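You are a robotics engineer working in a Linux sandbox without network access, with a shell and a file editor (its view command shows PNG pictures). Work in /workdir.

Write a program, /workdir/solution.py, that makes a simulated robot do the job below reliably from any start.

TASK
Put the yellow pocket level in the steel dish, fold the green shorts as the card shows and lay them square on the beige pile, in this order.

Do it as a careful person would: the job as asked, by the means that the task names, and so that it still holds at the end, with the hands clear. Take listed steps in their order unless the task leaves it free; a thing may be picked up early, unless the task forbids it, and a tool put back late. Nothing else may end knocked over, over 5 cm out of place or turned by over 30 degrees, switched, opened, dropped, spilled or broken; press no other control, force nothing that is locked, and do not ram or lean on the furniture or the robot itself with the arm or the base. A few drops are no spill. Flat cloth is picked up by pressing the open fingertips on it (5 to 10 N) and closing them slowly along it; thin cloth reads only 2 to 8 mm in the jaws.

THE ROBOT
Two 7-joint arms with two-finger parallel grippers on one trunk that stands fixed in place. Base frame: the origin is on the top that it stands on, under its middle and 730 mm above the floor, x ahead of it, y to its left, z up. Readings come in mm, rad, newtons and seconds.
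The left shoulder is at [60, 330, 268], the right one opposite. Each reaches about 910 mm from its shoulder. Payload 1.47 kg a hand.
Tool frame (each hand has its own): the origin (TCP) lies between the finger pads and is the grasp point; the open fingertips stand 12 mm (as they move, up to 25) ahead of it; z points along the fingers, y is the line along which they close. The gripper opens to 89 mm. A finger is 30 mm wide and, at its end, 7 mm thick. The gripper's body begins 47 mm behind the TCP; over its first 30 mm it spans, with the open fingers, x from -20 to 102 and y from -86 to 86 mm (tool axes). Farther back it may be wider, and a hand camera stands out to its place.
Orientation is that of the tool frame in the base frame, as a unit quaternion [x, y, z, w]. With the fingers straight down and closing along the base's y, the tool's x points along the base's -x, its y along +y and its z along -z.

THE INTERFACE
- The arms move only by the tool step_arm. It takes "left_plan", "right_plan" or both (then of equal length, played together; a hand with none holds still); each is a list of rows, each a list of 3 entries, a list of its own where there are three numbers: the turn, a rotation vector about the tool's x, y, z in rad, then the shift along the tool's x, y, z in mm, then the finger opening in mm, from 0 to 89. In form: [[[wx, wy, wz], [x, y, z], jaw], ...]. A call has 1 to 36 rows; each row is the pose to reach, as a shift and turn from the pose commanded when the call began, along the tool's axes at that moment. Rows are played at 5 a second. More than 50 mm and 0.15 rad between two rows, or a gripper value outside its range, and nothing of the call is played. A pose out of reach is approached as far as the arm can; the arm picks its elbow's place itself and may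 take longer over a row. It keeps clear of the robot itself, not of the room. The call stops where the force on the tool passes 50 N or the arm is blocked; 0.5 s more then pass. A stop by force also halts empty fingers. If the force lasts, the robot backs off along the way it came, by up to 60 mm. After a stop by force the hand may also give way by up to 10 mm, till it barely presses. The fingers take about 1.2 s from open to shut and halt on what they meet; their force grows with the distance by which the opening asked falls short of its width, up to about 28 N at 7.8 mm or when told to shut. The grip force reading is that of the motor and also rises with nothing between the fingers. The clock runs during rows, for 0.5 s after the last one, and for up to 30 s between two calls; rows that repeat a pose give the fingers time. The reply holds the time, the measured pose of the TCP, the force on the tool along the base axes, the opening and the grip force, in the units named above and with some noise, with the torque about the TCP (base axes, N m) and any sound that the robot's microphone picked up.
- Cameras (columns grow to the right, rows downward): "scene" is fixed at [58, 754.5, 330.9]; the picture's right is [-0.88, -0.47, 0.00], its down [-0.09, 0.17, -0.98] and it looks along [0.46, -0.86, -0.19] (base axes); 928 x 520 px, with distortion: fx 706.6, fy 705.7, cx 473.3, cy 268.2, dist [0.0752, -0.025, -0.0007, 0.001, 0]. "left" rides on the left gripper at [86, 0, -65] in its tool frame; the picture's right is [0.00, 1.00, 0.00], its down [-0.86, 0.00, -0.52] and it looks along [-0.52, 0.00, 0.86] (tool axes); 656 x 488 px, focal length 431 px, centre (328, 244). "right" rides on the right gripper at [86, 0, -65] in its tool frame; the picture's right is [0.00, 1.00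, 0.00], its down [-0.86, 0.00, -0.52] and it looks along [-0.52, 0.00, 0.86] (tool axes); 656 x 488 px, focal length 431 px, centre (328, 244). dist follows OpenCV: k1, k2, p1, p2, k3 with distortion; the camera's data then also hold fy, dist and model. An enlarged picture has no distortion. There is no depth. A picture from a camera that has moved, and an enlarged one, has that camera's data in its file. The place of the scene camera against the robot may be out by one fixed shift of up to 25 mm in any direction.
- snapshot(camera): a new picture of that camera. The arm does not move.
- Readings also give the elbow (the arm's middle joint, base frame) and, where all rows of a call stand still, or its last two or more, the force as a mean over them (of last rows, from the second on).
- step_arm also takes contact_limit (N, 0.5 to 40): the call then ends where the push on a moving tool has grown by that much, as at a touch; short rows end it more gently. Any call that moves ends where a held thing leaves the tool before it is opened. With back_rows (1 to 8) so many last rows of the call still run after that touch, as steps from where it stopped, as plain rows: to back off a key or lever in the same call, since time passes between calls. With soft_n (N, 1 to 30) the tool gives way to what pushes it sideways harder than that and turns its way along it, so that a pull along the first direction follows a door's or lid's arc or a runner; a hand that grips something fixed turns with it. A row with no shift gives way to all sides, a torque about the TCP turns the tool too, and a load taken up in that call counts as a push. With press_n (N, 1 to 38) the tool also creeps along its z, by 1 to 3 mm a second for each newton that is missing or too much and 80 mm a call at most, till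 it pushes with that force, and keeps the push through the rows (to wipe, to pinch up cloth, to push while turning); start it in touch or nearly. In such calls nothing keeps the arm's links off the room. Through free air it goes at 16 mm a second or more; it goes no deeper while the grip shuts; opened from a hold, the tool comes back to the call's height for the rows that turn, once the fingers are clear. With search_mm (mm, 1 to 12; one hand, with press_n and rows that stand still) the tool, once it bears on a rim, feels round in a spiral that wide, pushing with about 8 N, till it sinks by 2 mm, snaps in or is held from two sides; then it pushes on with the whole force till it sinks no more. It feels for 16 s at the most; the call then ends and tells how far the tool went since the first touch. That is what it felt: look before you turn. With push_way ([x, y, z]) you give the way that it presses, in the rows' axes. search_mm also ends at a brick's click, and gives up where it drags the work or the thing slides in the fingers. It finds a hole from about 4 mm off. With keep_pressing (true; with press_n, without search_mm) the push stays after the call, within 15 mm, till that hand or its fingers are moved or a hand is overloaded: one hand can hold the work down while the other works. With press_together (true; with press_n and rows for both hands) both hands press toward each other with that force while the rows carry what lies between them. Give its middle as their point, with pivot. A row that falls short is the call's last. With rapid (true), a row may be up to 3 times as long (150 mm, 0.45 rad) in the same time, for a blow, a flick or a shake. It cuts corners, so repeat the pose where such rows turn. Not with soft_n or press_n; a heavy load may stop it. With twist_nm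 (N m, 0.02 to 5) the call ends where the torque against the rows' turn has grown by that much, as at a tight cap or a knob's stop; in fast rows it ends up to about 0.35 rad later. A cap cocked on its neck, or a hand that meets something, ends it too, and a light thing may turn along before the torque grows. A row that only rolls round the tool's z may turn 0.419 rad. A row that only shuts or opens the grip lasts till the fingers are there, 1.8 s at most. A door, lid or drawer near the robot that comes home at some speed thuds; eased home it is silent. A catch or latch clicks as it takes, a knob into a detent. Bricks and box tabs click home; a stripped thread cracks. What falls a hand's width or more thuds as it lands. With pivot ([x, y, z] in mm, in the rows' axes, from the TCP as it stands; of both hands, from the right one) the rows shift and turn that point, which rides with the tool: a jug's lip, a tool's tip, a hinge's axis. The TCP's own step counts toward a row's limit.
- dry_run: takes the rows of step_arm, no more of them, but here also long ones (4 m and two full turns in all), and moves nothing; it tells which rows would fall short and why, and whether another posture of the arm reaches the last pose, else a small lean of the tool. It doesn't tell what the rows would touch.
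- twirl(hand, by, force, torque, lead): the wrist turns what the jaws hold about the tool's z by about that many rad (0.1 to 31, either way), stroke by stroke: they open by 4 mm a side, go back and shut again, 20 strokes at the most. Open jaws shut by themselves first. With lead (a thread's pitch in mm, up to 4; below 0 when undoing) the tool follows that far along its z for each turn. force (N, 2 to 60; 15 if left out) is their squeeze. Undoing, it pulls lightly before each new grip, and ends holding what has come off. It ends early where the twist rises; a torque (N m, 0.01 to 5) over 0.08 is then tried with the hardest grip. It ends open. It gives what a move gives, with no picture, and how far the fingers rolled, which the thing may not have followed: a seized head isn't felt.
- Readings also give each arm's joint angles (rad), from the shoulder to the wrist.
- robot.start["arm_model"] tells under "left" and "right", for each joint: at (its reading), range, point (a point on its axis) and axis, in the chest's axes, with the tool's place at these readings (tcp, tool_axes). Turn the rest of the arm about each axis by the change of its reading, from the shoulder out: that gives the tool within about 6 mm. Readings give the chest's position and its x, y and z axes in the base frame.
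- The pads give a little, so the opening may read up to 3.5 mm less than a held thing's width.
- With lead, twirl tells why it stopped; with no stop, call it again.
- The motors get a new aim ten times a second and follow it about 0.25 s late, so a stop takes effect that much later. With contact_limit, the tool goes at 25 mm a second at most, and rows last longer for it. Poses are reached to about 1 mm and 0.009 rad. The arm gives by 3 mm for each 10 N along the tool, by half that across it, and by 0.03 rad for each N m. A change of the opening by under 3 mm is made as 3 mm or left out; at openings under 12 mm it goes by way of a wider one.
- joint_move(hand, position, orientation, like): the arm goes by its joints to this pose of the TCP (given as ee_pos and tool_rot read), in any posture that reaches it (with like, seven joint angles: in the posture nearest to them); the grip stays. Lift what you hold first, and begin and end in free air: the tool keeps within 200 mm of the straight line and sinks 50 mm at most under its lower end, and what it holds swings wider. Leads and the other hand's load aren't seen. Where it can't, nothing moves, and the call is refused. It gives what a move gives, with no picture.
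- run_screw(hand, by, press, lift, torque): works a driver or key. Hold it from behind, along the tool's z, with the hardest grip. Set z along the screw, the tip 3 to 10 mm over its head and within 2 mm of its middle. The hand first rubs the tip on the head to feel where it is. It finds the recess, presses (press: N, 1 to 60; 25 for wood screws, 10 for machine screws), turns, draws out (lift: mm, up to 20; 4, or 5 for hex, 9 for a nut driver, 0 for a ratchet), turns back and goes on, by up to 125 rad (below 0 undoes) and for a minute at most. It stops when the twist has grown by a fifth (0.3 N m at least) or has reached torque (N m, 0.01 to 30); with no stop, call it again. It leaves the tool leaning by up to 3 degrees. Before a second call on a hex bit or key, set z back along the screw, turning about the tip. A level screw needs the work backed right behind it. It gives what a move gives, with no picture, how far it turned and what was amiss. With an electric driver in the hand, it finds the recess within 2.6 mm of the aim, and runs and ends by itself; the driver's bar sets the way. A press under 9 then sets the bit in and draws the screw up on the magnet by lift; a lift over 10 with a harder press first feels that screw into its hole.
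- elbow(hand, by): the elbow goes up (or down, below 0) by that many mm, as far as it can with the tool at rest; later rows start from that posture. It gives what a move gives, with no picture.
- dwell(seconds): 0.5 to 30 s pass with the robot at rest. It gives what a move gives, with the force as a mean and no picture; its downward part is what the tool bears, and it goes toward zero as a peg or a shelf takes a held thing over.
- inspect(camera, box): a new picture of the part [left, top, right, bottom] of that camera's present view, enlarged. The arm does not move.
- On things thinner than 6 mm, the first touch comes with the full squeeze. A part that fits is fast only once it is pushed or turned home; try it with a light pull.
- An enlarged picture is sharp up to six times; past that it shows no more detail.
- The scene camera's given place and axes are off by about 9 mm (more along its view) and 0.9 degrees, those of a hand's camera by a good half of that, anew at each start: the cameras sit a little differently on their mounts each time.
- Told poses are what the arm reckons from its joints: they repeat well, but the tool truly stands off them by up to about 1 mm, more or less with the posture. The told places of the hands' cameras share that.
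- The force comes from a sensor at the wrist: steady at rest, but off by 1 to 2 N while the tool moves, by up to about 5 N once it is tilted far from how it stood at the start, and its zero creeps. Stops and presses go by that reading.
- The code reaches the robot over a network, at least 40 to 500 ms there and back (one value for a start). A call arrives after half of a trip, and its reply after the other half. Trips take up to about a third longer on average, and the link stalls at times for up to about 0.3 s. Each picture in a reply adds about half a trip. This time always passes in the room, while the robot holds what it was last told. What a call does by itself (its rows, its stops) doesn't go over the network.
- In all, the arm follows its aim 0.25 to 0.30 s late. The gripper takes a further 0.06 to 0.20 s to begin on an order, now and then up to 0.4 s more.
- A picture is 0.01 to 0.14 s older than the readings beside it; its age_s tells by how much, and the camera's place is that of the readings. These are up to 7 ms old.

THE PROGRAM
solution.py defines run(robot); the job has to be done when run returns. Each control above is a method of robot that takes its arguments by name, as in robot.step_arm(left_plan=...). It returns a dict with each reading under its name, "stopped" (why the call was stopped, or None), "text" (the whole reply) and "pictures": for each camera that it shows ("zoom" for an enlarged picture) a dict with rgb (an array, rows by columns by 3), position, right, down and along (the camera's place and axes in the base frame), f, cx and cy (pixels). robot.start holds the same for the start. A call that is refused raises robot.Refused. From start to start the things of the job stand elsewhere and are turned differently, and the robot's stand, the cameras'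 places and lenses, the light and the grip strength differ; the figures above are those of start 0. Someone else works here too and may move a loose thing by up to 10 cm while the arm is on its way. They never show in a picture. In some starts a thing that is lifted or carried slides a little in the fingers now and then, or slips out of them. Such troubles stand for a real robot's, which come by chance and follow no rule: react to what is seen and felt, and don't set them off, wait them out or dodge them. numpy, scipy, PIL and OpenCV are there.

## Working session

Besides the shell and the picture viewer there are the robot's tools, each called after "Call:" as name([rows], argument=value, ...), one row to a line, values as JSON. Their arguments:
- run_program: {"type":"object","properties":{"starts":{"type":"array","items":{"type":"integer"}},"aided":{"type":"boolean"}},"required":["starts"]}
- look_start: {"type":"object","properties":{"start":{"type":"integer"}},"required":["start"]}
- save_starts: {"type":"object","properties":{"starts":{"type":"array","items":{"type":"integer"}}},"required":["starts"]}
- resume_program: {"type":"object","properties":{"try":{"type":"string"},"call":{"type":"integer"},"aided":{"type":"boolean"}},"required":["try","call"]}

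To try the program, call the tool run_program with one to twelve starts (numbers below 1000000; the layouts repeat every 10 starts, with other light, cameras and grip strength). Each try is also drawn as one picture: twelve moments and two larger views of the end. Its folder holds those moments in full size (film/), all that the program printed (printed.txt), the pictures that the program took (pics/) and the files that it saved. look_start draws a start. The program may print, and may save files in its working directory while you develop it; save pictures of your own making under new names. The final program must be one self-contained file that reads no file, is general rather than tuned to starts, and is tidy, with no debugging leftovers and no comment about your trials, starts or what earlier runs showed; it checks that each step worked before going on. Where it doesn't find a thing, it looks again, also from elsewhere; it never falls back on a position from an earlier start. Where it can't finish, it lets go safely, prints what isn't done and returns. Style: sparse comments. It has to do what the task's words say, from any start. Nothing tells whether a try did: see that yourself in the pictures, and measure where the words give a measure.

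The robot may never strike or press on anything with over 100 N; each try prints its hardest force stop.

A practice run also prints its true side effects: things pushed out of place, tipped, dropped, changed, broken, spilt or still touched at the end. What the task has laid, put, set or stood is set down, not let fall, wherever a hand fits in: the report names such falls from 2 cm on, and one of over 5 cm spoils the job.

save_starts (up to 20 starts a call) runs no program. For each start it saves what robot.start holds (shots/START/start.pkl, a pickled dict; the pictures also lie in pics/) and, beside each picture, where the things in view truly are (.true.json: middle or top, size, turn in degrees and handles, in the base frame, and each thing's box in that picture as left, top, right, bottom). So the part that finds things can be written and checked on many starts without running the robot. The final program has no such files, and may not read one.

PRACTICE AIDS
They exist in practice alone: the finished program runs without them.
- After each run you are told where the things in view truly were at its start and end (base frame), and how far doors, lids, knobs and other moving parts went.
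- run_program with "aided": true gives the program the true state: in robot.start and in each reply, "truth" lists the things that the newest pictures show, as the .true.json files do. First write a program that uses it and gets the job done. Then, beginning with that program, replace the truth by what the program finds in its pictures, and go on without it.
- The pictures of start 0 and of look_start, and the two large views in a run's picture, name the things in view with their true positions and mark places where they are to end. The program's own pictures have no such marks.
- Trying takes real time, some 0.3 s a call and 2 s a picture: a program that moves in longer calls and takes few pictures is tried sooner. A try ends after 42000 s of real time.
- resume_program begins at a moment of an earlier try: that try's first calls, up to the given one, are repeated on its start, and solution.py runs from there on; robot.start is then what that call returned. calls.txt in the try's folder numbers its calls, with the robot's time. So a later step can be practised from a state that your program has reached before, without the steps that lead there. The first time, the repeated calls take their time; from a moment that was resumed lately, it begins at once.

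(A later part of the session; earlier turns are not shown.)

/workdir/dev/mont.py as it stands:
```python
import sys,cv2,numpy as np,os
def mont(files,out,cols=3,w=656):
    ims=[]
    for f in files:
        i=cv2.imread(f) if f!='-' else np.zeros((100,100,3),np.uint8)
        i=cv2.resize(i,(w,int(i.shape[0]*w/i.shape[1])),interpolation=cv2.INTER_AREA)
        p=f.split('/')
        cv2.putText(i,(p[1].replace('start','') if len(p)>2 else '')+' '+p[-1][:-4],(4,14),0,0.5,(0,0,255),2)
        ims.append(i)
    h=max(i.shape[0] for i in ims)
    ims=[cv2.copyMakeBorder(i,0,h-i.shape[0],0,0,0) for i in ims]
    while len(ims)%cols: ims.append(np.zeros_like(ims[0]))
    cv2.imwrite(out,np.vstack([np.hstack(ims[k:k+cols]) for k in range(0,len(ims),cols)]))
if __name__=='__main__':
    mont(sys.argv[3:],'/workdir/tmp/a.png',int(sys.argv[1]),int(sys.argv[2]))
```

View /workdir/tmp/a.png

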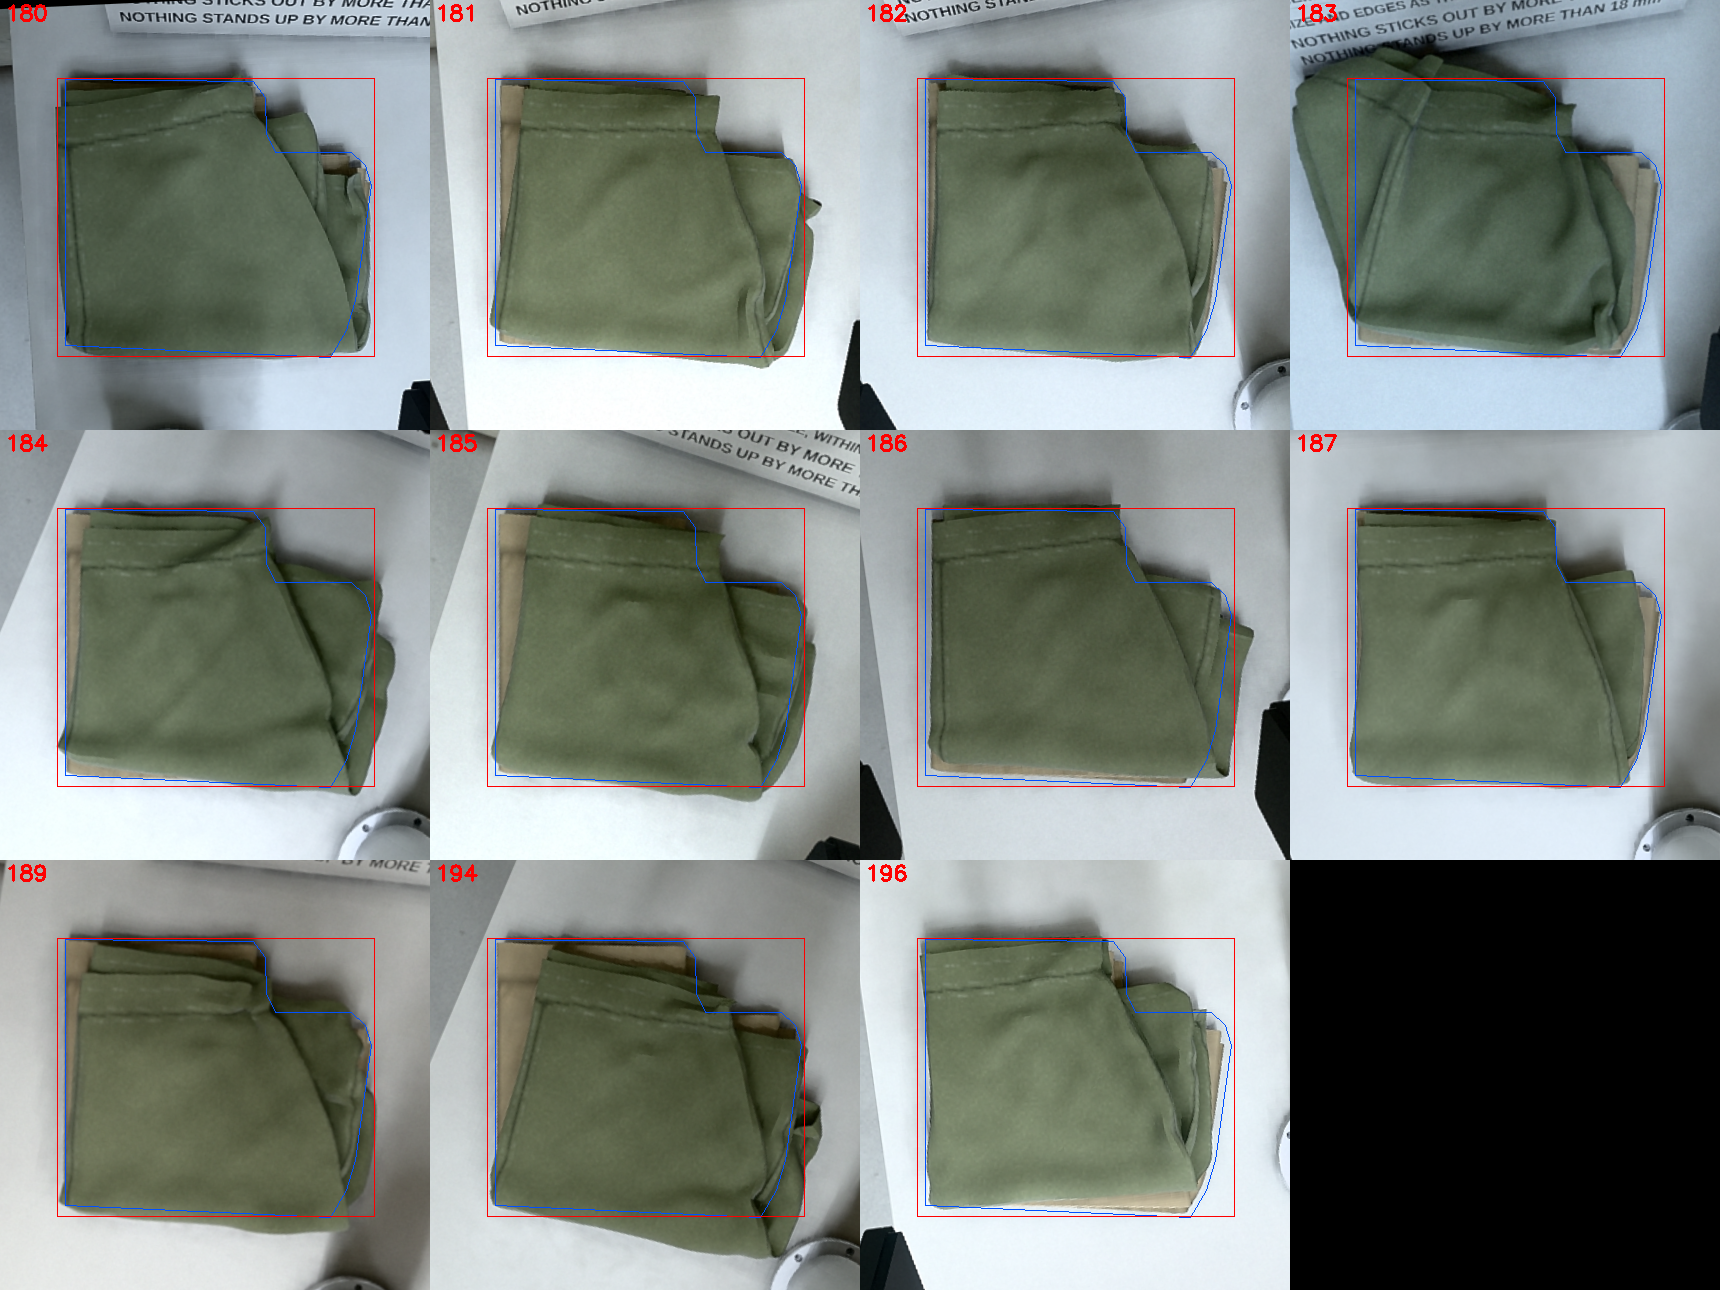

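```bash
cd /workdir; for d in runs/039_start18[14569] runs/039_start19* runs/039_start18[27]; do echo "## $d"; awk '/^track /{f=1} f{print} /proud/{if(f)exit}' $d/log.txt | grep -v "   q \|beige" | cut -c1-170; done; grep -l "^track " runs/03[3-8]*/log.txt | tr '\n' ' '
```

```text
## runs/039_start181
track (151,602,8.7) (141,632,9.4) (111,767,-4.5)
   carried t=271.9 real=4872 | l [448, 615, 320] g10.8 F[-0.7, -0.1, -1.2] | r [463, 429, 316] g10.0 F[0.2, 0.6, -1.6]
      T green work s centre=[461,521,206] own_corners=[[467,433,106],[450,413,118],[491,445,90],[459,477,70]] top_z=329 lies_open=09
   carried t=276.0 real=5020 | l [194, 577, 82] g10.8 F[0.5, -0.5, -0.6] | r [208, 389, 78] g10.0 F[0.7, 0.5, -0.7]
      T green work s centre=[287,487,35] own_corners=[[364,403,2],[327,383,2],[430,437,11],[419,468,5]] top_z=88 lies_open=0.25
   drawn t=278.4 real=5128 | l [185, 607, 82] g10.8 F[0.9, -1.0, -0.7] | r [202, 419, 79] g10.0 F[-1.0, -0.5, -0.3]
      T green work s centre=[273,508,35] own_corners=[[348,396,1],[307,385,2],[410,451,7],[400,480,3]] top_z=87 lies_open=0.26
   drawn t=287.4 real=5499 | l [148, 732, 83] g10.8 F[0.1, -1.3, -0.6] | r [320, 241, 136] g44.0 F[0.0, 0.1, -0.2]
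== k07F t=296.3 real=5582 area 70439
      T green work s centre=[211,611,42] own_corners=[[269,456,42],[223,429,40],[338,528,60],[339,546,43]] top_z=71 lies_open=0.31
   bare []
   proud [ 8.6 19.   1.5 -0.5] size [10.1 18.5] turn -4.0 miss 5.1
## runs/039_start184
track (149,556,15.8) (93,680,22.5) (25,689,22.7)
   carried t=459.3 real=9256 | l [445, 605, 319] g9.6 F[0.1, 0.3, -0.8] | r [484, 409, 316] g10.6 F[-0.1, 0.8, -1.9]
      T green work s centre=[468,508,208] own_corners=[[520,412,103],[505,415,132],[518,463,93],[488,477,94]] top_z=333 lies_open=09
   carried t=463.1 real=9376 | l [196, 536, 81] g9.6 F[1.1, -0.4, 0.1] | r [236, 338, 79] g9.9 F[-0.1, 2.0, -0.7]
      T green work s centre=[293,451,32] own_corners=[[420,345,5],[363,323,2],[441,434,19],[414,442,17]] top_z=86 lies_open=0.26
   drawn t=466.7 real=9493 | l [143, 667, 81] g9.6 F[1.7, -1.9, -0.3] | r [204, 474, 81] g10.6 F[-0.9, -0.9, 2.2]
      T green work s centre=[239,565,44] own_corners=[[344,422,8],[276,386,6],[380,543,25],[357,545,22]] top_z=93 lies_open=0.27
   drawn t=475.2 real=9679 | l [75, 676, 82] g9.6 F[1.3, -0.2, -0.6] | r [322, 286, 164] g44.6 F[-0.3, -0.2, -0.5]
== k11F t=486.4 real=9734 area 73605
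      T green work s centre=[186,593,42] own_corners=[[324,472,34],[260,426,4],[335,601,57],[314,597,51]] top_z=72 lies_open=0.31
   bare []
   proud [11.3 24.7 -0.8  1.4] size [10.5 26.1] turn 0.5 miss 5.8
## runs/039_start185
track (236,556,6.7) (182,649,21.8) (183,652,17.8)
   carried t=276.4 real=5126 | l [536, 559, 322] g10.0 F[-0.3, -1.7, -0.2] | r [542, 378, 313] g10.4 F[0.3, 1.4, -2.4]
      T green work s centre=[542,467,204] own_corners=[[567,394,96],[535,375,114],[601,408,98],[556,436,77]] top_z=330 lies_open=09
   carried t=279.8 real=5260 | l [280, 531, 83] g10.0 F[0.6, -2.2, 0.3] | r [285, 346, 77] g10.4 F[1.0, 2.2, -0.6]
      T green work s centre=[370,434,39] own_corners=[[467,313,11],[416,350,2],[500,377,12],[493,415,6]] top_z=87 lies_open=0.26
   drawn t=282.5 real=5394 | l [232, 636, 84] g10.0 F[1.4, -3.2, -0.2] | r [283, 458, 78] g10.4 F[-1.1, -0.1, 2.0]
== k07F t=294.7 real=5547 area 69236
      T green work s centre=[334,544,43] own_corners=[[441,408,39],[407,386,21],[468,509,69],[471,528,47]] top_z=81 lies_open=0.29
   bare [(3656, 0)]
   proud [15.8 14.3  5.3 -0.8] size [21.1 13.5] turn -5.5 miss 4.8
## runs/039_start186
track (175,542,4.4) (175,542,4.4) (77,767,-7.9)
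   carried t=324.6 real=5348 | l [473, 533, 320] g10.8 F[-0.2, -0.2, -0.8] | r [475, 325, 316] g10.0 F[-0.8, 0.0, -2.0]
      T green work s centre=[479,435,204] own_corners=[[473,327,106],[452,314,127],[496,375,73],[486,406,72]] top_z=326 lies_open=0.1
   carried t=328.4 real=5483 | l [217, 514, 82] g10.8 F[0.6, -1.3, 0.0] | r [219, 302, 78] g10.0 F[0.0, 1.7, -0.9]
   drawn t=330.4 real=5551 | l [217, 514, 82] g10.8 F[0.5, -1.4, 0.2] | r [219, 302, 78] g10.0 F[0.1, 1.5, -0.8]
      T green work s centre=[293,416,20] own_corners=[[374,288,10],[336,276,1],[443,366,10],[425,387,12]] top_z=85 lies_open=0.29
   drawn t=341.0 real=5921 | l [112, 731, 84] g10.8 F[0.3, -1.5, -0.8] | r [339, 134, 137] g44.0 F[-0.1, 0.0, -0.4]
== k07F t=351.5 real=6004 area 70094
      T green work s centre=[178,608,42] own_corners=[[228,451,35],[173,415,23],[316,538,51],[306,552,44]] top_z=74 lies_open=0.32
   bare []
   proud [-9.3 23.6  5.2 -8.3] size [-4.1 15.2] turn 0.4 miss 6.7
## runs/039_start189
track (165,621,4.8) (153,639,11.8) (154,640,9.9)
   carried t=446.9 real=8565 | l [461, 614, 324] g8.1 F[0.3, 0.0, -1.3] | r [465, 423, 316] g7.5 F[-0.1, 0.8, -2.9]
      T green work s centre=[472,517,212] own_corners=[[467,439,107],[435,444,112],[528,469,116],[498,504,90]] top_z=334 lies_open=0.1
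   carried t=450.7 real=8708 | l [205, 594, 86] g8.1 F[1.0, -0.1, -0.6] | r [207, 400, 81] g7.5 F[1.4, 1.7, -0.2]
      T green work s centre=[292,496,47] own_corners=[[381,390,36],[354,404,38],[412,460,58],[419,488,38]] top_z=93 lies_open=0.26
   drawn t=453.2 real=8824 | l [196, 617, 86] g8.1 F[1.2, -0.9, -0.9] | r [221, 425, 81] g7.2 F[-0.5, -0.9, 0.2]
== k12F t=467.3 real=8993 area 71662
      T green work s centre=[283,516,43] own_corners=[[377,394,39],[354,404,39],[404,484,54],[411,512,38]] top_z=74 lies_open=0.29
   bare []
   proud [19.   4.7 -5.5 -1.8] size [13.5  2.9] turn -2.9 miss 6.0
## runs/039_start194
track (126,546,17.4) (68,629,32.1) (22,689,22.8)
   carried t=253.0 real=4897 | l [417, 604, 321] g9.5 F[0.2, -2.1, -1.0] | r [462, 420, 315] g11.6 F[-0.2, 2.1, -0.4]
      T green work s centre=[441,512,202] own_corners=[[488,397,93],[427,408,119],[495,459,88],[450,486,67]] top_z=327 lies_open=0.1
   carried t=256.1 real=5018 | l [170, 528, 84] g9.5 F[1.5, -2.1, -0.3] | r [216, 343, 79] g11.6 F[0.1, 2.4, 0.2]
      T green work s centre=[276,458,35] own_corners=[[410,370,13],[327,353,13],[414,435,21],[412,475,10]] top_z=90 lies_open=0.25
   drawn t=259.5 real=5189 | l [115, 624, 85] g9.5 F[2.4, -3.6, -0.4] | r [205, 456, 81] g10.4 F[-0.9, -0.3, 3.7]
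      T green work s centre=[224,542,45] own_corners=[[348,434,12],[267,406,19],[356,513,46],[357,542,24]] top_z=93 lies_open=0.25
   drawn t=267.0 real=5531 | l [67, 676, 86] g9.5 F[1.0, -1.4, -0.5] | r [322, 272, 165] g43.5 F[-0.1, 0.6, 0.3]
== k07F t=277.4 real=5628 area 72221
      T green work s centre=[166,584,43] own_corners=[[290,467,37],[214,442,45],[298,550,62],[307,578,47]] top_z=77 lies_open=0.3
   bare [(5465, 2)]
   proud [ 43.7  20.4 -11.   -0.8] size [32.7 19.6] turn -8.4 miss 6.0
## runs/039_start196
track (190,613,-5.3) (190,614,-6.5) (75,767,-7.8)
   carried t=258.4 real=5085 | l [481, 554, 320] g9.1 F[-0.2, -0.4, -0.2] | r [457, 382, 317] g8.0 F[-0.8, -0.1, -2.2]
      T green work s centre=[474,465,206] own_corners=[[444,391,108],[408,392,119],[499,391,91],[478,413,80]] top_z=333 lies_open=0.1
   carried t=262.4 real=5257 | l [225, 576, 81] g9.1 F[0.3, -1.4, 0.4] | r [202, 403, 78] g8.0 F[0.3, 1.0, -0.6]
   drawn t=264.0 real=5328 | l [224, 578, 81] g9.1 F[0.2, -1.9, 0.1] | r [197, 404, 78] g8.0 F[1.2, 1.8, -0.6]
      T green work s centre=[289,475,26] own_corners=[[342,358,10],[293,364,1],[412,403,27],[411,413,17]] top_z=92 lies_open=0.25
   drawn t=274.1 real=5737 | l [107, 730, 81] g9.1 F[0.7, -1.4, 0.0] | r [315, 229, 136] g44.5 F[0.4, 0.2, -0.3]
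== k07F t=283.3 real=5831 area 65603
      T green work s centre=[184,623,43] own_corners=[[250,488,40],[235,463,46],[311,560,65],[313,563,55]] top_z=79 lies_open=0.29
   bare []
   proud [ -8.3 -18.5   3.3  -1.3] size [ -4.9 -19.9] turn 6.7 miss 7.4
## runs/039_start182
track (239,666,-13.9) (237,680,-12.7) (238,681,-14.1)
   carried t=354.1 real=6733 | l [518, 563, 321] g10.1 F[-0.6, -3.0, -0.5] | r [460, 376, 316] g8.0 F[1.1, 2.8, -2.0]
      T green work s centre=[488,468,210] own_corners=[[407,402,119],[400,397,146],[520,415,94],[485,421,79]] top_z=337 lies_open=0.1
   carried t=357.6 real=6878 | l [267, 625, 83] g10.1 F[0.8, -1.8, 0.1] | r [210, 437, 80] g8.4 F[2.0, 1.0, 0.8]
      T green work s centre=[319,506,48] own_corners=[[363,370,41],[329,390,40],[430,444,63],[435,426,44]] top_z=93 lies_open=0.26
   drawn t=359.6 real=6976 | l [266, 641, 83] g10.1 F[0.3, -2.7, 0.1] | r [212, 451, 80] g8.0 F[0.4, 0.5, 0.9]
== k09F t=373.1 real=7130 area 67011
      T green work s centre=[315,518,45] own_corners=[[356,372,43],[324,390,42],[427,454,63],[432,436,44]] top_z=81 lies_open=0.29
   bare []
   proud [  5.8 -15.8   5.5  -5.5] size [ 11.3 -21.3] turn -1.8 miss 6.8
## runs/039_start187
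track (192,661,-4.4) (190,670,-3.4) (190,670,-4.2)
   carried t=263.8 real=5270 | l [484, 606, 320] g10.9 F[0.0, 0.0, -0.6] | r [456, 416, 315] g9.6 F[-0.8, 1.7, 0.9]
      T green work s centre=[467,513,211] own_corners=[[468,432,108],[458,417,115],[489,439,97],[446,474,83]] top_z=334 lies_open=0.1
   carried t=267.5 real=5410 | l [228, 626, 82] g10.9 F[0.8, -0.3, 0.1] | r [200, 434, 78] g9.6 F[1.1, 0.6, 1.6]
      T green work s centre=[298,522,46] own_corners=[[377,385,44],[368,395,35],[422,451,65],[429,472,34]] top_z=85 lies_open=0.26
   drawn t=269.3 real=5498 | l [227, 635, 82] g10.9 F[0.9, -0.8, 0.0] | r [202, 442, 78] g9.6 F[-0.5, -0.4, 2.1]
== k07F t=282.6 real=5643 area 68389
      T green work s centre=[294,528,44] own_corners=[[373,384,43],[364,393,34],[421,457,64],[427,476,33]] top_z=76 lies_open=0.28
   bare []
   proud [  2.7 -17.   -3.5   1.5] size [ -0.8 -15.5] turn 0.1 miss 5.6
runs/035_start161/log.txt runs/035_start163/log.txt runs/035_start164/log.txt runs/035_start165/log.txt runs/035_start166/log.txt runs/035_start167/log.txt runs/035_start169/log.txt runs/036_start160/log.txt runs/036_start161/log.txt runs/036_start162/log.txt runs/036_start163/log.txt runs/036_start165/log.txt runs/036_start166/log.txt runs/036_start167/log.txt runs/036_start168/log.txt runs/036_start169/log.txt runs/036_start175/log.txt runs/036_start176/log.txt runs/037_start161/log.txt runs/037_start164/log.txt runs/037_start165/log.txt runs/037_start168/log.txt 
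```

```bash
cd /workdir; for s in 180 181 182 183 184 185 186 187 189 194 196; do echo "## $s"; awk '/^leg on leg/{f=1} f{print} /^track/{if(f)exit}' runs/039_start$s/log.txt | grep "touch\|pinched" | cut -c1-170; done; awk '/^leg on leg/{f=1} f{print}' runs/039_start183/log.txt | grep -v "   q \|place\|track f" | cut -c1-190
```

```text
## 180
   touch t=245.4 real=4531 | l [442, -27, 23] g76.0 F[0.6, 0.7, 2.6] | r [269, -144, 23] g76.0 F[0.1, 0.3, 2.1]
   touch t=246.7 real=4583 | l [442, -28, 20] g77.2 F[0.7, 0.5, 5.9] | r [270, -144, 22] g76.8 F[-1.5, 0.4, 6.8]
   pinched t=251.5 real=4827 | l [443, -31, 30] g10.0 F[-0.1, -1.5, 9.6] | r [271, -143, 31] g11.2 F[-0.4, 1.5, 9.4]
## 181
   touch t=256.0 real=4175 | l [358, 218, 26] g75.6 F[0.0, -0.8, 1.1] | r [308, 38, 23] g76.0 F[-0.6, -0.7, 2.1]
   touch t=257.3 real=4231 | l [359, 218, 21] g76.4 F[-0.5, -0.9, 6.4] | r [308, 38, 21] g77.2 F[-1.5, -2.9, 9.0]
   pinched t=263.0 real=4524 | l [361, 218, 30] g11.2 F[0.6, -0.4, 8.4] | r [310, 39, 31] g13.6 F[1.2, -0.5, 9.2]
## 182
   touch t=339.2 real=6122 | l [378, 176, 25] g75.6 F[0.0, -1.4, 0.7] | r [299, -4, 22] g75.9 F[0.2, -0.4, 1.7]
   touch t=340.6 real=6168 | l [379, 175, 21] g76.6 F[-1.6, -1.1, 8.2] | r [299, -3, 20] g76.6 F[-0.9, -2.2, 8.4]
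   pinched t=345.5 real=6392 | l [381, 175, 30] g10.8 F[-0.4, -1.1, 9.8] | r [301, -1, 31] g10.5 F[1.0, 1.4, 9.4]
## 183
   touch t=275.3 real=4515 | l [362, 221, 24] g76.0 F[0.8, -0.1, 2.6] | r [310, 40, 22] g76.0 F[-0.6, -0.2, 2.1]
   touch t=276.7 real=4569 | l [363, 221, 22] g76.8 F[0.0, 0.2, 6.6] | r [310, 41, 21] g77.2 F[-1.2, -2.3, 8.2]
   pinched t=282.0 real=4838 | l [365, 220, 34] g11.3 F[0.8, -0.8, 8.8] | r [312, 42, 29] g13.7 F[1.6, 0.0, 8.4]
## 184
   touch t=443.8 real=8694 | l [368, 220, 23] g75.9 F[0.1, 0.9, 2.6] | r [312, 28, 22] g75.9 F[-0.6, -0.5, 3.3]
   touch t=445.2 real=8747 | l [369, 220, 21] g76.9 F[-0.6, 1.2, 6.7] | r [312, 29, 21] g77.2 F[-1.6, -1.2, 9.4]
   pinched t=450.7 real=8966 | l [371, 219, 30] g10.9 F[1.8, 1.5, 9.5] | r [315, 30, 30] g10.9 F[1.7, -0.4, 9.0]
## 185
   touch t=261.3 real=4553 | l [359, 203, 23] g76.0 F[0.2, 0.4, 2.8] | r [313, 27, 22] g76.0 F[0.0, -0.6, 1.6]
   touch t=262.6 real=4602 | l [360, 203, 22] g76.8 F[-0.2, 1.6, 7.4] | r [313, 27, 21] g77.2 F[-1.0, -1.5, 8.0]
   pinched t=268.1 real=4854 | l [361, 202, 30] g10.8 F[0.5, 1.0, 9.2] | r [315, 29, 29] g11.2 F[1.0, 0.2, 9.2]
## 186
   touch t=309.9 real=4824 | l [359, 216, 25] g76.0 F[0.0, -0.3, 0.6] | r [303, 17, 22] g76.0 F[-0.5, 0.5, 1.6]
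   touch t=311.4 real=4873 | l [361, 216, 20] g77.5 F[-1.8, -0.6, 9.2] | r [303, 18, 20] g77.2 F[-0.9, -1.4, 8.3]
   pinched t=316.3 real=5066 | l [363, 216, 30] g11.2 F[0.7, -0.4, 8.5] | r [304, 20, 30] g10.4 F[0.6, 0.7, 8.2]
## 187
   touch t=248.8 real=4652 | l [364, 218, 22] g75.9 F[-0.9, 0.3, 2.8] | r [312, 33, 23] g75.9 F[0.1, -0.6, 1.7]
   touch t=250.0 real=4701 | l [364, 218, 21] g77.2 F[-1.4, 2.0, 9.6] | r [312, 34, 21] g76.7 F[-0.7, -2.5, 8.0]
   pinched t=254.8 real=4941 | l [366, 217, 30] g11.7 F[0.1, -0.1, 9.1] | r [312, 36, 32] g10.9 F[-1.1, 1.4, 8.6]
## 189
   touch t=428.9 real=7955 | l [390, 180, 22] g76.0 F[-0.1, 1.0, 2.5] | r [311, 6, 21] g76.3 F[-0.5, -1.0, 3.6]
   touch t=431.2 real=8015 | l [391, 179, 21] g76.8 F[-0.9, 1.7, 8.6] | r [312, 7, 21] g76.3 F[-0.5, -1.5, 7.8]
   pinched t=437.2 real=8232 | l [392, 179, 31] g9.6 F[-1.5, -0.4, 9.9] | r [314, 8, 31] g11.3 F[2.5, 0.5, 8.9]
## 194
   touch t=238.5 real=4257 | l [365, 219, 23] g76.0 F[-0.3, 0.0, 3.4] | r [310, 42, 23] g76.0 F[0.2, 0.0, 2.8]
   touch t=239.7 real=4308 | l [365, 220, 22] g76.8 F[0.1, -0.7, 7.8] | r [310, 42, 21] g76.8 F[0.2, 0.3, 7.4]
   pinched t=245.2 real=4594 | l [367, 219, 31] g10.9 F[1.5, 0.0, 8.1] | r [311, 44, 30] g12.8 F[1.0, 0.5, 9.3]
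## 196
   touch t=242.8 real=4369 | l [353, 215, 25] g76.4 F[-0.1, 0.0, 1.2] | r [312, 47, 22] g76.0 F[-0.6, -1.1, 2.8]
   touch t=244.6 real=4446 | l [354, 214, 21] g76.0 F[-0.3, 0.3, 8.6] | r [313, 48, 22] g76.8 F[-0.7, -2.0, 7.7]
   pinched t=249.8 real=4705 | l [353, 214, 30] g9.5 F[-2.6, -1.1, 8.9] | r [315, 50, 30] g8.7 F[0.8, -0.7, 9.8]
leg on leg (614,192,-12.6) length 482 width 271 area 115011 [-188.9    0.8 -242.2   -0.3 -271.3   -0.7 -281.2   -6.3]
   touch t=275.3 real=4515 | l [362, 221, 24] g76.0 F[0.8, -0.1, 2.6] | r [310, 40, 22] g76.0 F[-0.6, -0.2, 2.1]
   touch t=276.7 real=4569 | l [363, 221, 22] g76.8 F[0.0, 0.2, 6.6] | r [310, 41, 21] g77.2 F[-1.2, -2.3, 8.2]
   pinched t=282.0 real=4838 | l [365, 220, 34] g11.3 F[0.8, -0.8, 8.8] | r [312, 42, 29] g13.7 F[1.6, 0.0, 8.4]
track (248,678,-11.4) (248,678,-7.4) (248,679,-7.5)
   carried t=291.8 real=5151 | l [532, 587, 319] g9.8 F[-0.3, -0.2, -1.5] | r [483, 406, 316] g10.5 F[-0.1, 0.8, -1.0]
      T green work s centre=[508,553,160] own_corners=[[401,639,48],[442,443,119],[555,434,88],[510,682,9]] top_z=331 lies_open=0.15
   carried t=295.3 real=5268 | l [279, 638, 82] g9.8 F[1.1, -0.5, 0.1] | r [232, 456, 77] g10.5 F[0.5, 0.3, -0.6]
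   drawn t=298.1 real=5363 | l [281, 641, 81] g9.8 F[0.6, -0.3, 0.1] | r [247, 456, 77] g10.5 F[-0.4, 0.0, -0.3]
== k07F t=310.1 real=5488 area 78690
      T green work s centre=[393,577,43] own_corners=[[394,640,33],[360,421,34],[456,430,43],[505,685,8]] top_z=87 lies_open=0.34
      T folded beige centre=[355,509,24] yaw=-98
   bare [(3607, -1)]
   proud [  3.6 -26.7  32.4  58. ] size [36.  31.3] turn -6.2 miss 11.1
TROUBLE the shorts don't lie neatly on the pile
== k08A t=313.0 real=5498 area 88517
      T green work s centre=[393,577,43] own_corners=[[394,640,33],[360,421,34],[456,430,43],[505,685,8]] top_z=87 lies_open=0.34
   nipped 20 t=324.1 real=5636 | l [508, 541, 76] g0.0 F[-0.3, 0.2, -0.1]
   nipped 15 t=328.6 real=5798 | l [508, 542, 71] g0.0 F[0.1, 0.3, 0.1]
   nipped 10 t=333.5 real=5956 | l [508, 541, 66] g0.0 F[0.2, 0.2, -0.1]
   nipped 5 t=339.0 real=6135 | l [508, 541, 62] g0.0 F[-0.2, 0.8, 1.4]
   nipped 0 t=348.6 real=6516 | l [510, 542, 60] g1.6 F[0.2, 0.5, 3.7]
   !! stopped in row 9 (left hand): the held thing left the tool; the commanded pose is now the measured one
      T green work s centre=[427,563,46] own_corners=[[394,640,34],[360,421,34],[545,453,9],[542,522,31]] top_z=111 lies_open=0.3
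   q
   carried t=366.9 real=6668
TROUBLE the cloth slipped out of the fingers
== k09A t=371.2 real=6682 area 79214
      T green work s centre=[427,563,46] own_corners=[[394,640,34],[360,421,34],[545,453,9],[542,522,31]] top_z=111 lies_open=0.3
   nipped 20 t=394.0 real=7103 | l [551, 506, 76] g0.0 F[-0.2, 0.3, 0.2]
   nipped 15 t=407.8 real=7517 | l [551, 506, 71] g2.0 F[0.0, 0.3, 0.2]
      T green work s centre=[496,502,210] own_corners=[[406,643,43],[483,377,47],[469,488,496],[595,427,244]] top_z=537 lies_open=0.17
   q
   !! stopped in row 23 (left hand): the held thing left the tool; the commanded pose is now the measured one
   carried t=418.3 real=7748 | l [370, 135, 526] g0.0 F[0.0, 0.6, 0.2]
TROUBLE the cloth slipped out of the fingers
== k10A t=426.2 real=7795 area 58093
      T green work s centre=[341,91,26] own_corners=[[216,-40,19],[444,39,2],[428,163,61],[353,245,15]] top_z=90 lies_open=0.24
   corner right [480.5  74.9] -> [469.1  85. ] 140
   touch t=436.3 real=7875 | r [447, 74, 34] g46.4 F[-1.3, -0.2, 6.6]
   pinched t=445.3 real=8173 | r [447, 76, 34] g5.9 F[-0.5, 1.8, 8.0]
   q
   carried t=454.7 real=8408 | r [588, -392, 299] g2.7 F[-0.2, 0.1, -1.3]
== k11T t=457.5 real=8468 area 49492
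      T green work s centre=[554,-312,93] own_corners=[[501,-65,15],[586,-316,188],[548,-443,214],[436,-288,5]] top_z=291 lies_open=0.24
   corner left [502.  -68.4] -> [511.4 -75.2] 148
   touch t=467.0 real=8650 | l [496, -98, 27] g45.6 F[-0.3, 0.7, 6.1] | r [588, -392, 299] g2.7 F[-0.4, 0.2, -1.4]
   pinched t=471.8 real=8773 | l [495, -99, 29] g3.5 F[0.1, -0.4, 7.8] | r [588, -392, 299] g2.7 F[-0.4, 0.2, -1.3]
   carried t=476.5 real=8894 | l [289, 228, 519] g3.1 F[0.1, -0.7, -1.5] | r [175, -157, 518] g2.7 F[0.1, 0.5, -1.3]
   carried t=477.7 real=8923 | l [293, 253, 519] g3.1 F[0.0, -0.7, -1.1] | r [170, -180, 521] g2.7 F[0.0, 0.8, -1.9]
   carried t=478.9 real=8956 | l [298, 267, 520] g3.1 F[-0.2, -1.2, -0.8] | r [166, -194, 521] g2.7 F[0.8, 1.5, -1.5]
      T green work s centre=[213,-8,410] own_corners=[[303,294,502],[253,-155,437],[121,-182,429],[165,94,288]] top_z=517 lies_open=0.27
   carried t=481.0 real=9009 | l [206, 277, 501] g3.1 F[0.1, -0.9, -0.8] | r [83, -155, 500] g2.7 F[0.2, 0.7, -1.3]
   carried t=485.2 real=9118 | l [578, 192, 72] g3.1 F[-0.1, -0.4, -0.2] | r [446, -282, 76] g2.7 F[0.0, 0.3, 0.2]
== k12B t=492.2 real=9298 area 89410
      T green work s centre=[474,-82,24] own_corners=[[583,219,54],[526,-277,9],[392,-260,8],[405,14,6]] top_z=74 lies_open=0.37
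      T folded beige centre=[356,509,24] yaw=-98
      T folded beige centre=[337,506,8] yaw=-100
END enough
```

```bash
cd /workdir; ls runs/039_start183/pics/*scene.png; ls runs/039_start18[01237]/k*.png | tr '\n' ' '
```

```text
runs/039_start183/pics/000_scene.png
runs/039_start183/pics/079_scene.png
runs/039_start183/pics/098_scene.png
runs/039_start183/pics/123_scene.png
runs/039_start183/pics/156_scene.png
runs/039_start183/pics/180_scene.png
runs/039_start183/pics/212_scene.png
runs/039_start183/pics/233_scene.png
runs/039_start183/pics/267_scene.png
runs/039_start180/k01A.png runs/039_start180/k02T.png runs/039_start180/k03B.png runs/039_start180/k04H.png runs/039_start180/k05C.png runs/039_start180/k06D.png runs/039_start180/k07F.png runs/039_start180/k08F.png runs/039_start180/k09A.png runs/039_start180/k10T.png runs/039_start180/k11B.png runs/039_start180/k12T.png runs/039_start180/k13B.png runs/039_start180/k14H.png runs/039_start181/k01A.png runs/039_start181/k02T.png runs/039_start181/k03B.png runs/039_start181/k04H.png runs/039_start181/k05C.png runs/039_start181/k06D.png runs/039_start181/k07F.png runs/039_start181/k08F.png runs/039_start181/k09A.png runs/039_start181/k10T.png runs/039_start181/k11B.png runs/039_start181/k12T.png runs/039_start181/k13B.png runs/039_start181/k14H.png runs/039_start182/k01A.png runs/039_start182/k02T.png runs/039_start182/k03A.png runs/039_start182/k04T.png runs/039_start182/k05B.png runs/039_start182/k06H.png runs/039_start182/k07C.png runs/039_start182/k08D.png runs/039_start182/k09F.png runs/039_start182/k10F.png runs/039_start182/k11A.png runs/039_start182/k12T.png runs/039_start182/k13B.png runs/039_start183/k01A.png runs/039_start183/k02T.png runs/039_start183/k03B.png runs/039_start183/k04H.png runs/039_start183/k05C.png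 runs/039_start183/k06D.png runs/039_start183/k07F.png runs/039_start183/k08A.png runs/039_start183/k09A.png runs/039_start183/k10A.png runs/039_start183/k11T.png runs/039_start183/k12B.png runs/039_start187/k01A.png runs/039_start187/k02T.png runs/039_start187/k03B.png runs/039_start187/k04H.png runs/039_start187/k05C.png runs/039_start187/k06D.png runs/039_start187/k07F.png runs/039_start187/k08F.png runs/039_start187/k09A.png runs/039_start187/k10T.png runs/039_start187/k11B.png runs/039_start187/k12T.png runs/039_start187/k13B.png 
```

```bash
cd /workdir; python3 dev/mont.py 6 320 runs/039_start180/k1[0-4]*.png runs/039_start180/k06D.png runs/039_start181/k1[0-4]*.png runs/039_start183/k09A.png runs/039_start187/k1[0-3]*.png runs/039_start182/k1[23]*.png  $(ls runs/039_start18[56]/k1[0-3][TB].png runs/039_start19[46]/k1[0-3][TB].png | head -12); grep -h "nipped" runs/039_start*/log.txt | awk '{print $2,$(NF-4),$(NF-3),$(NF-2),$(NF-1),$NF}' | tr '\n' ';'
```

```text
20 76] g0.0 F[0.5, 0.1, -0.5];15 71] g0.0 F[0.3, 0.3, -0.1];10 67] g4.0 F[-0.4, 0.4, 3.0];15 71] g4.0 F[-0.4, 0.2, 0.1];15 72] g3.5 F[-0.4, 0.1, 1.6];20 76] g0.0 F[-0.3, 0.2, -0.1];15 71] g0.0 F[0.1, 0.3, 0.1];10 66] g0.0 F[0.2, 0.2, -0.1];5 62] g0.0 F[-0.2, 0.8, 1.4];0 60] g1.6 F[0.2, 0.5, 3.7];20 76] g0.0 F[-0.2, 0.3, 0.2];15 71] g2.0 F[0.0, 0.3, 0.2];10 66] g0.0 F[-0.3, -0.4, 0.8];5 66] g2.8 F[1.7, 1.6, 7.6];20 76] g0.0 F[-0.5, 0.3, 0.1];15 71] g0.0 F[-0.2, 0.3, -0.1];10 67] g3.6 F[-0.2, -0.2, 1.1];10 67] g3.1 F[-0.8, 0.1, 0.3];20 76] g4.8 F[-0.6, 0.0, 0.1];15 72] g4.2 F[-1.0, 0.4, 0.9];
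```

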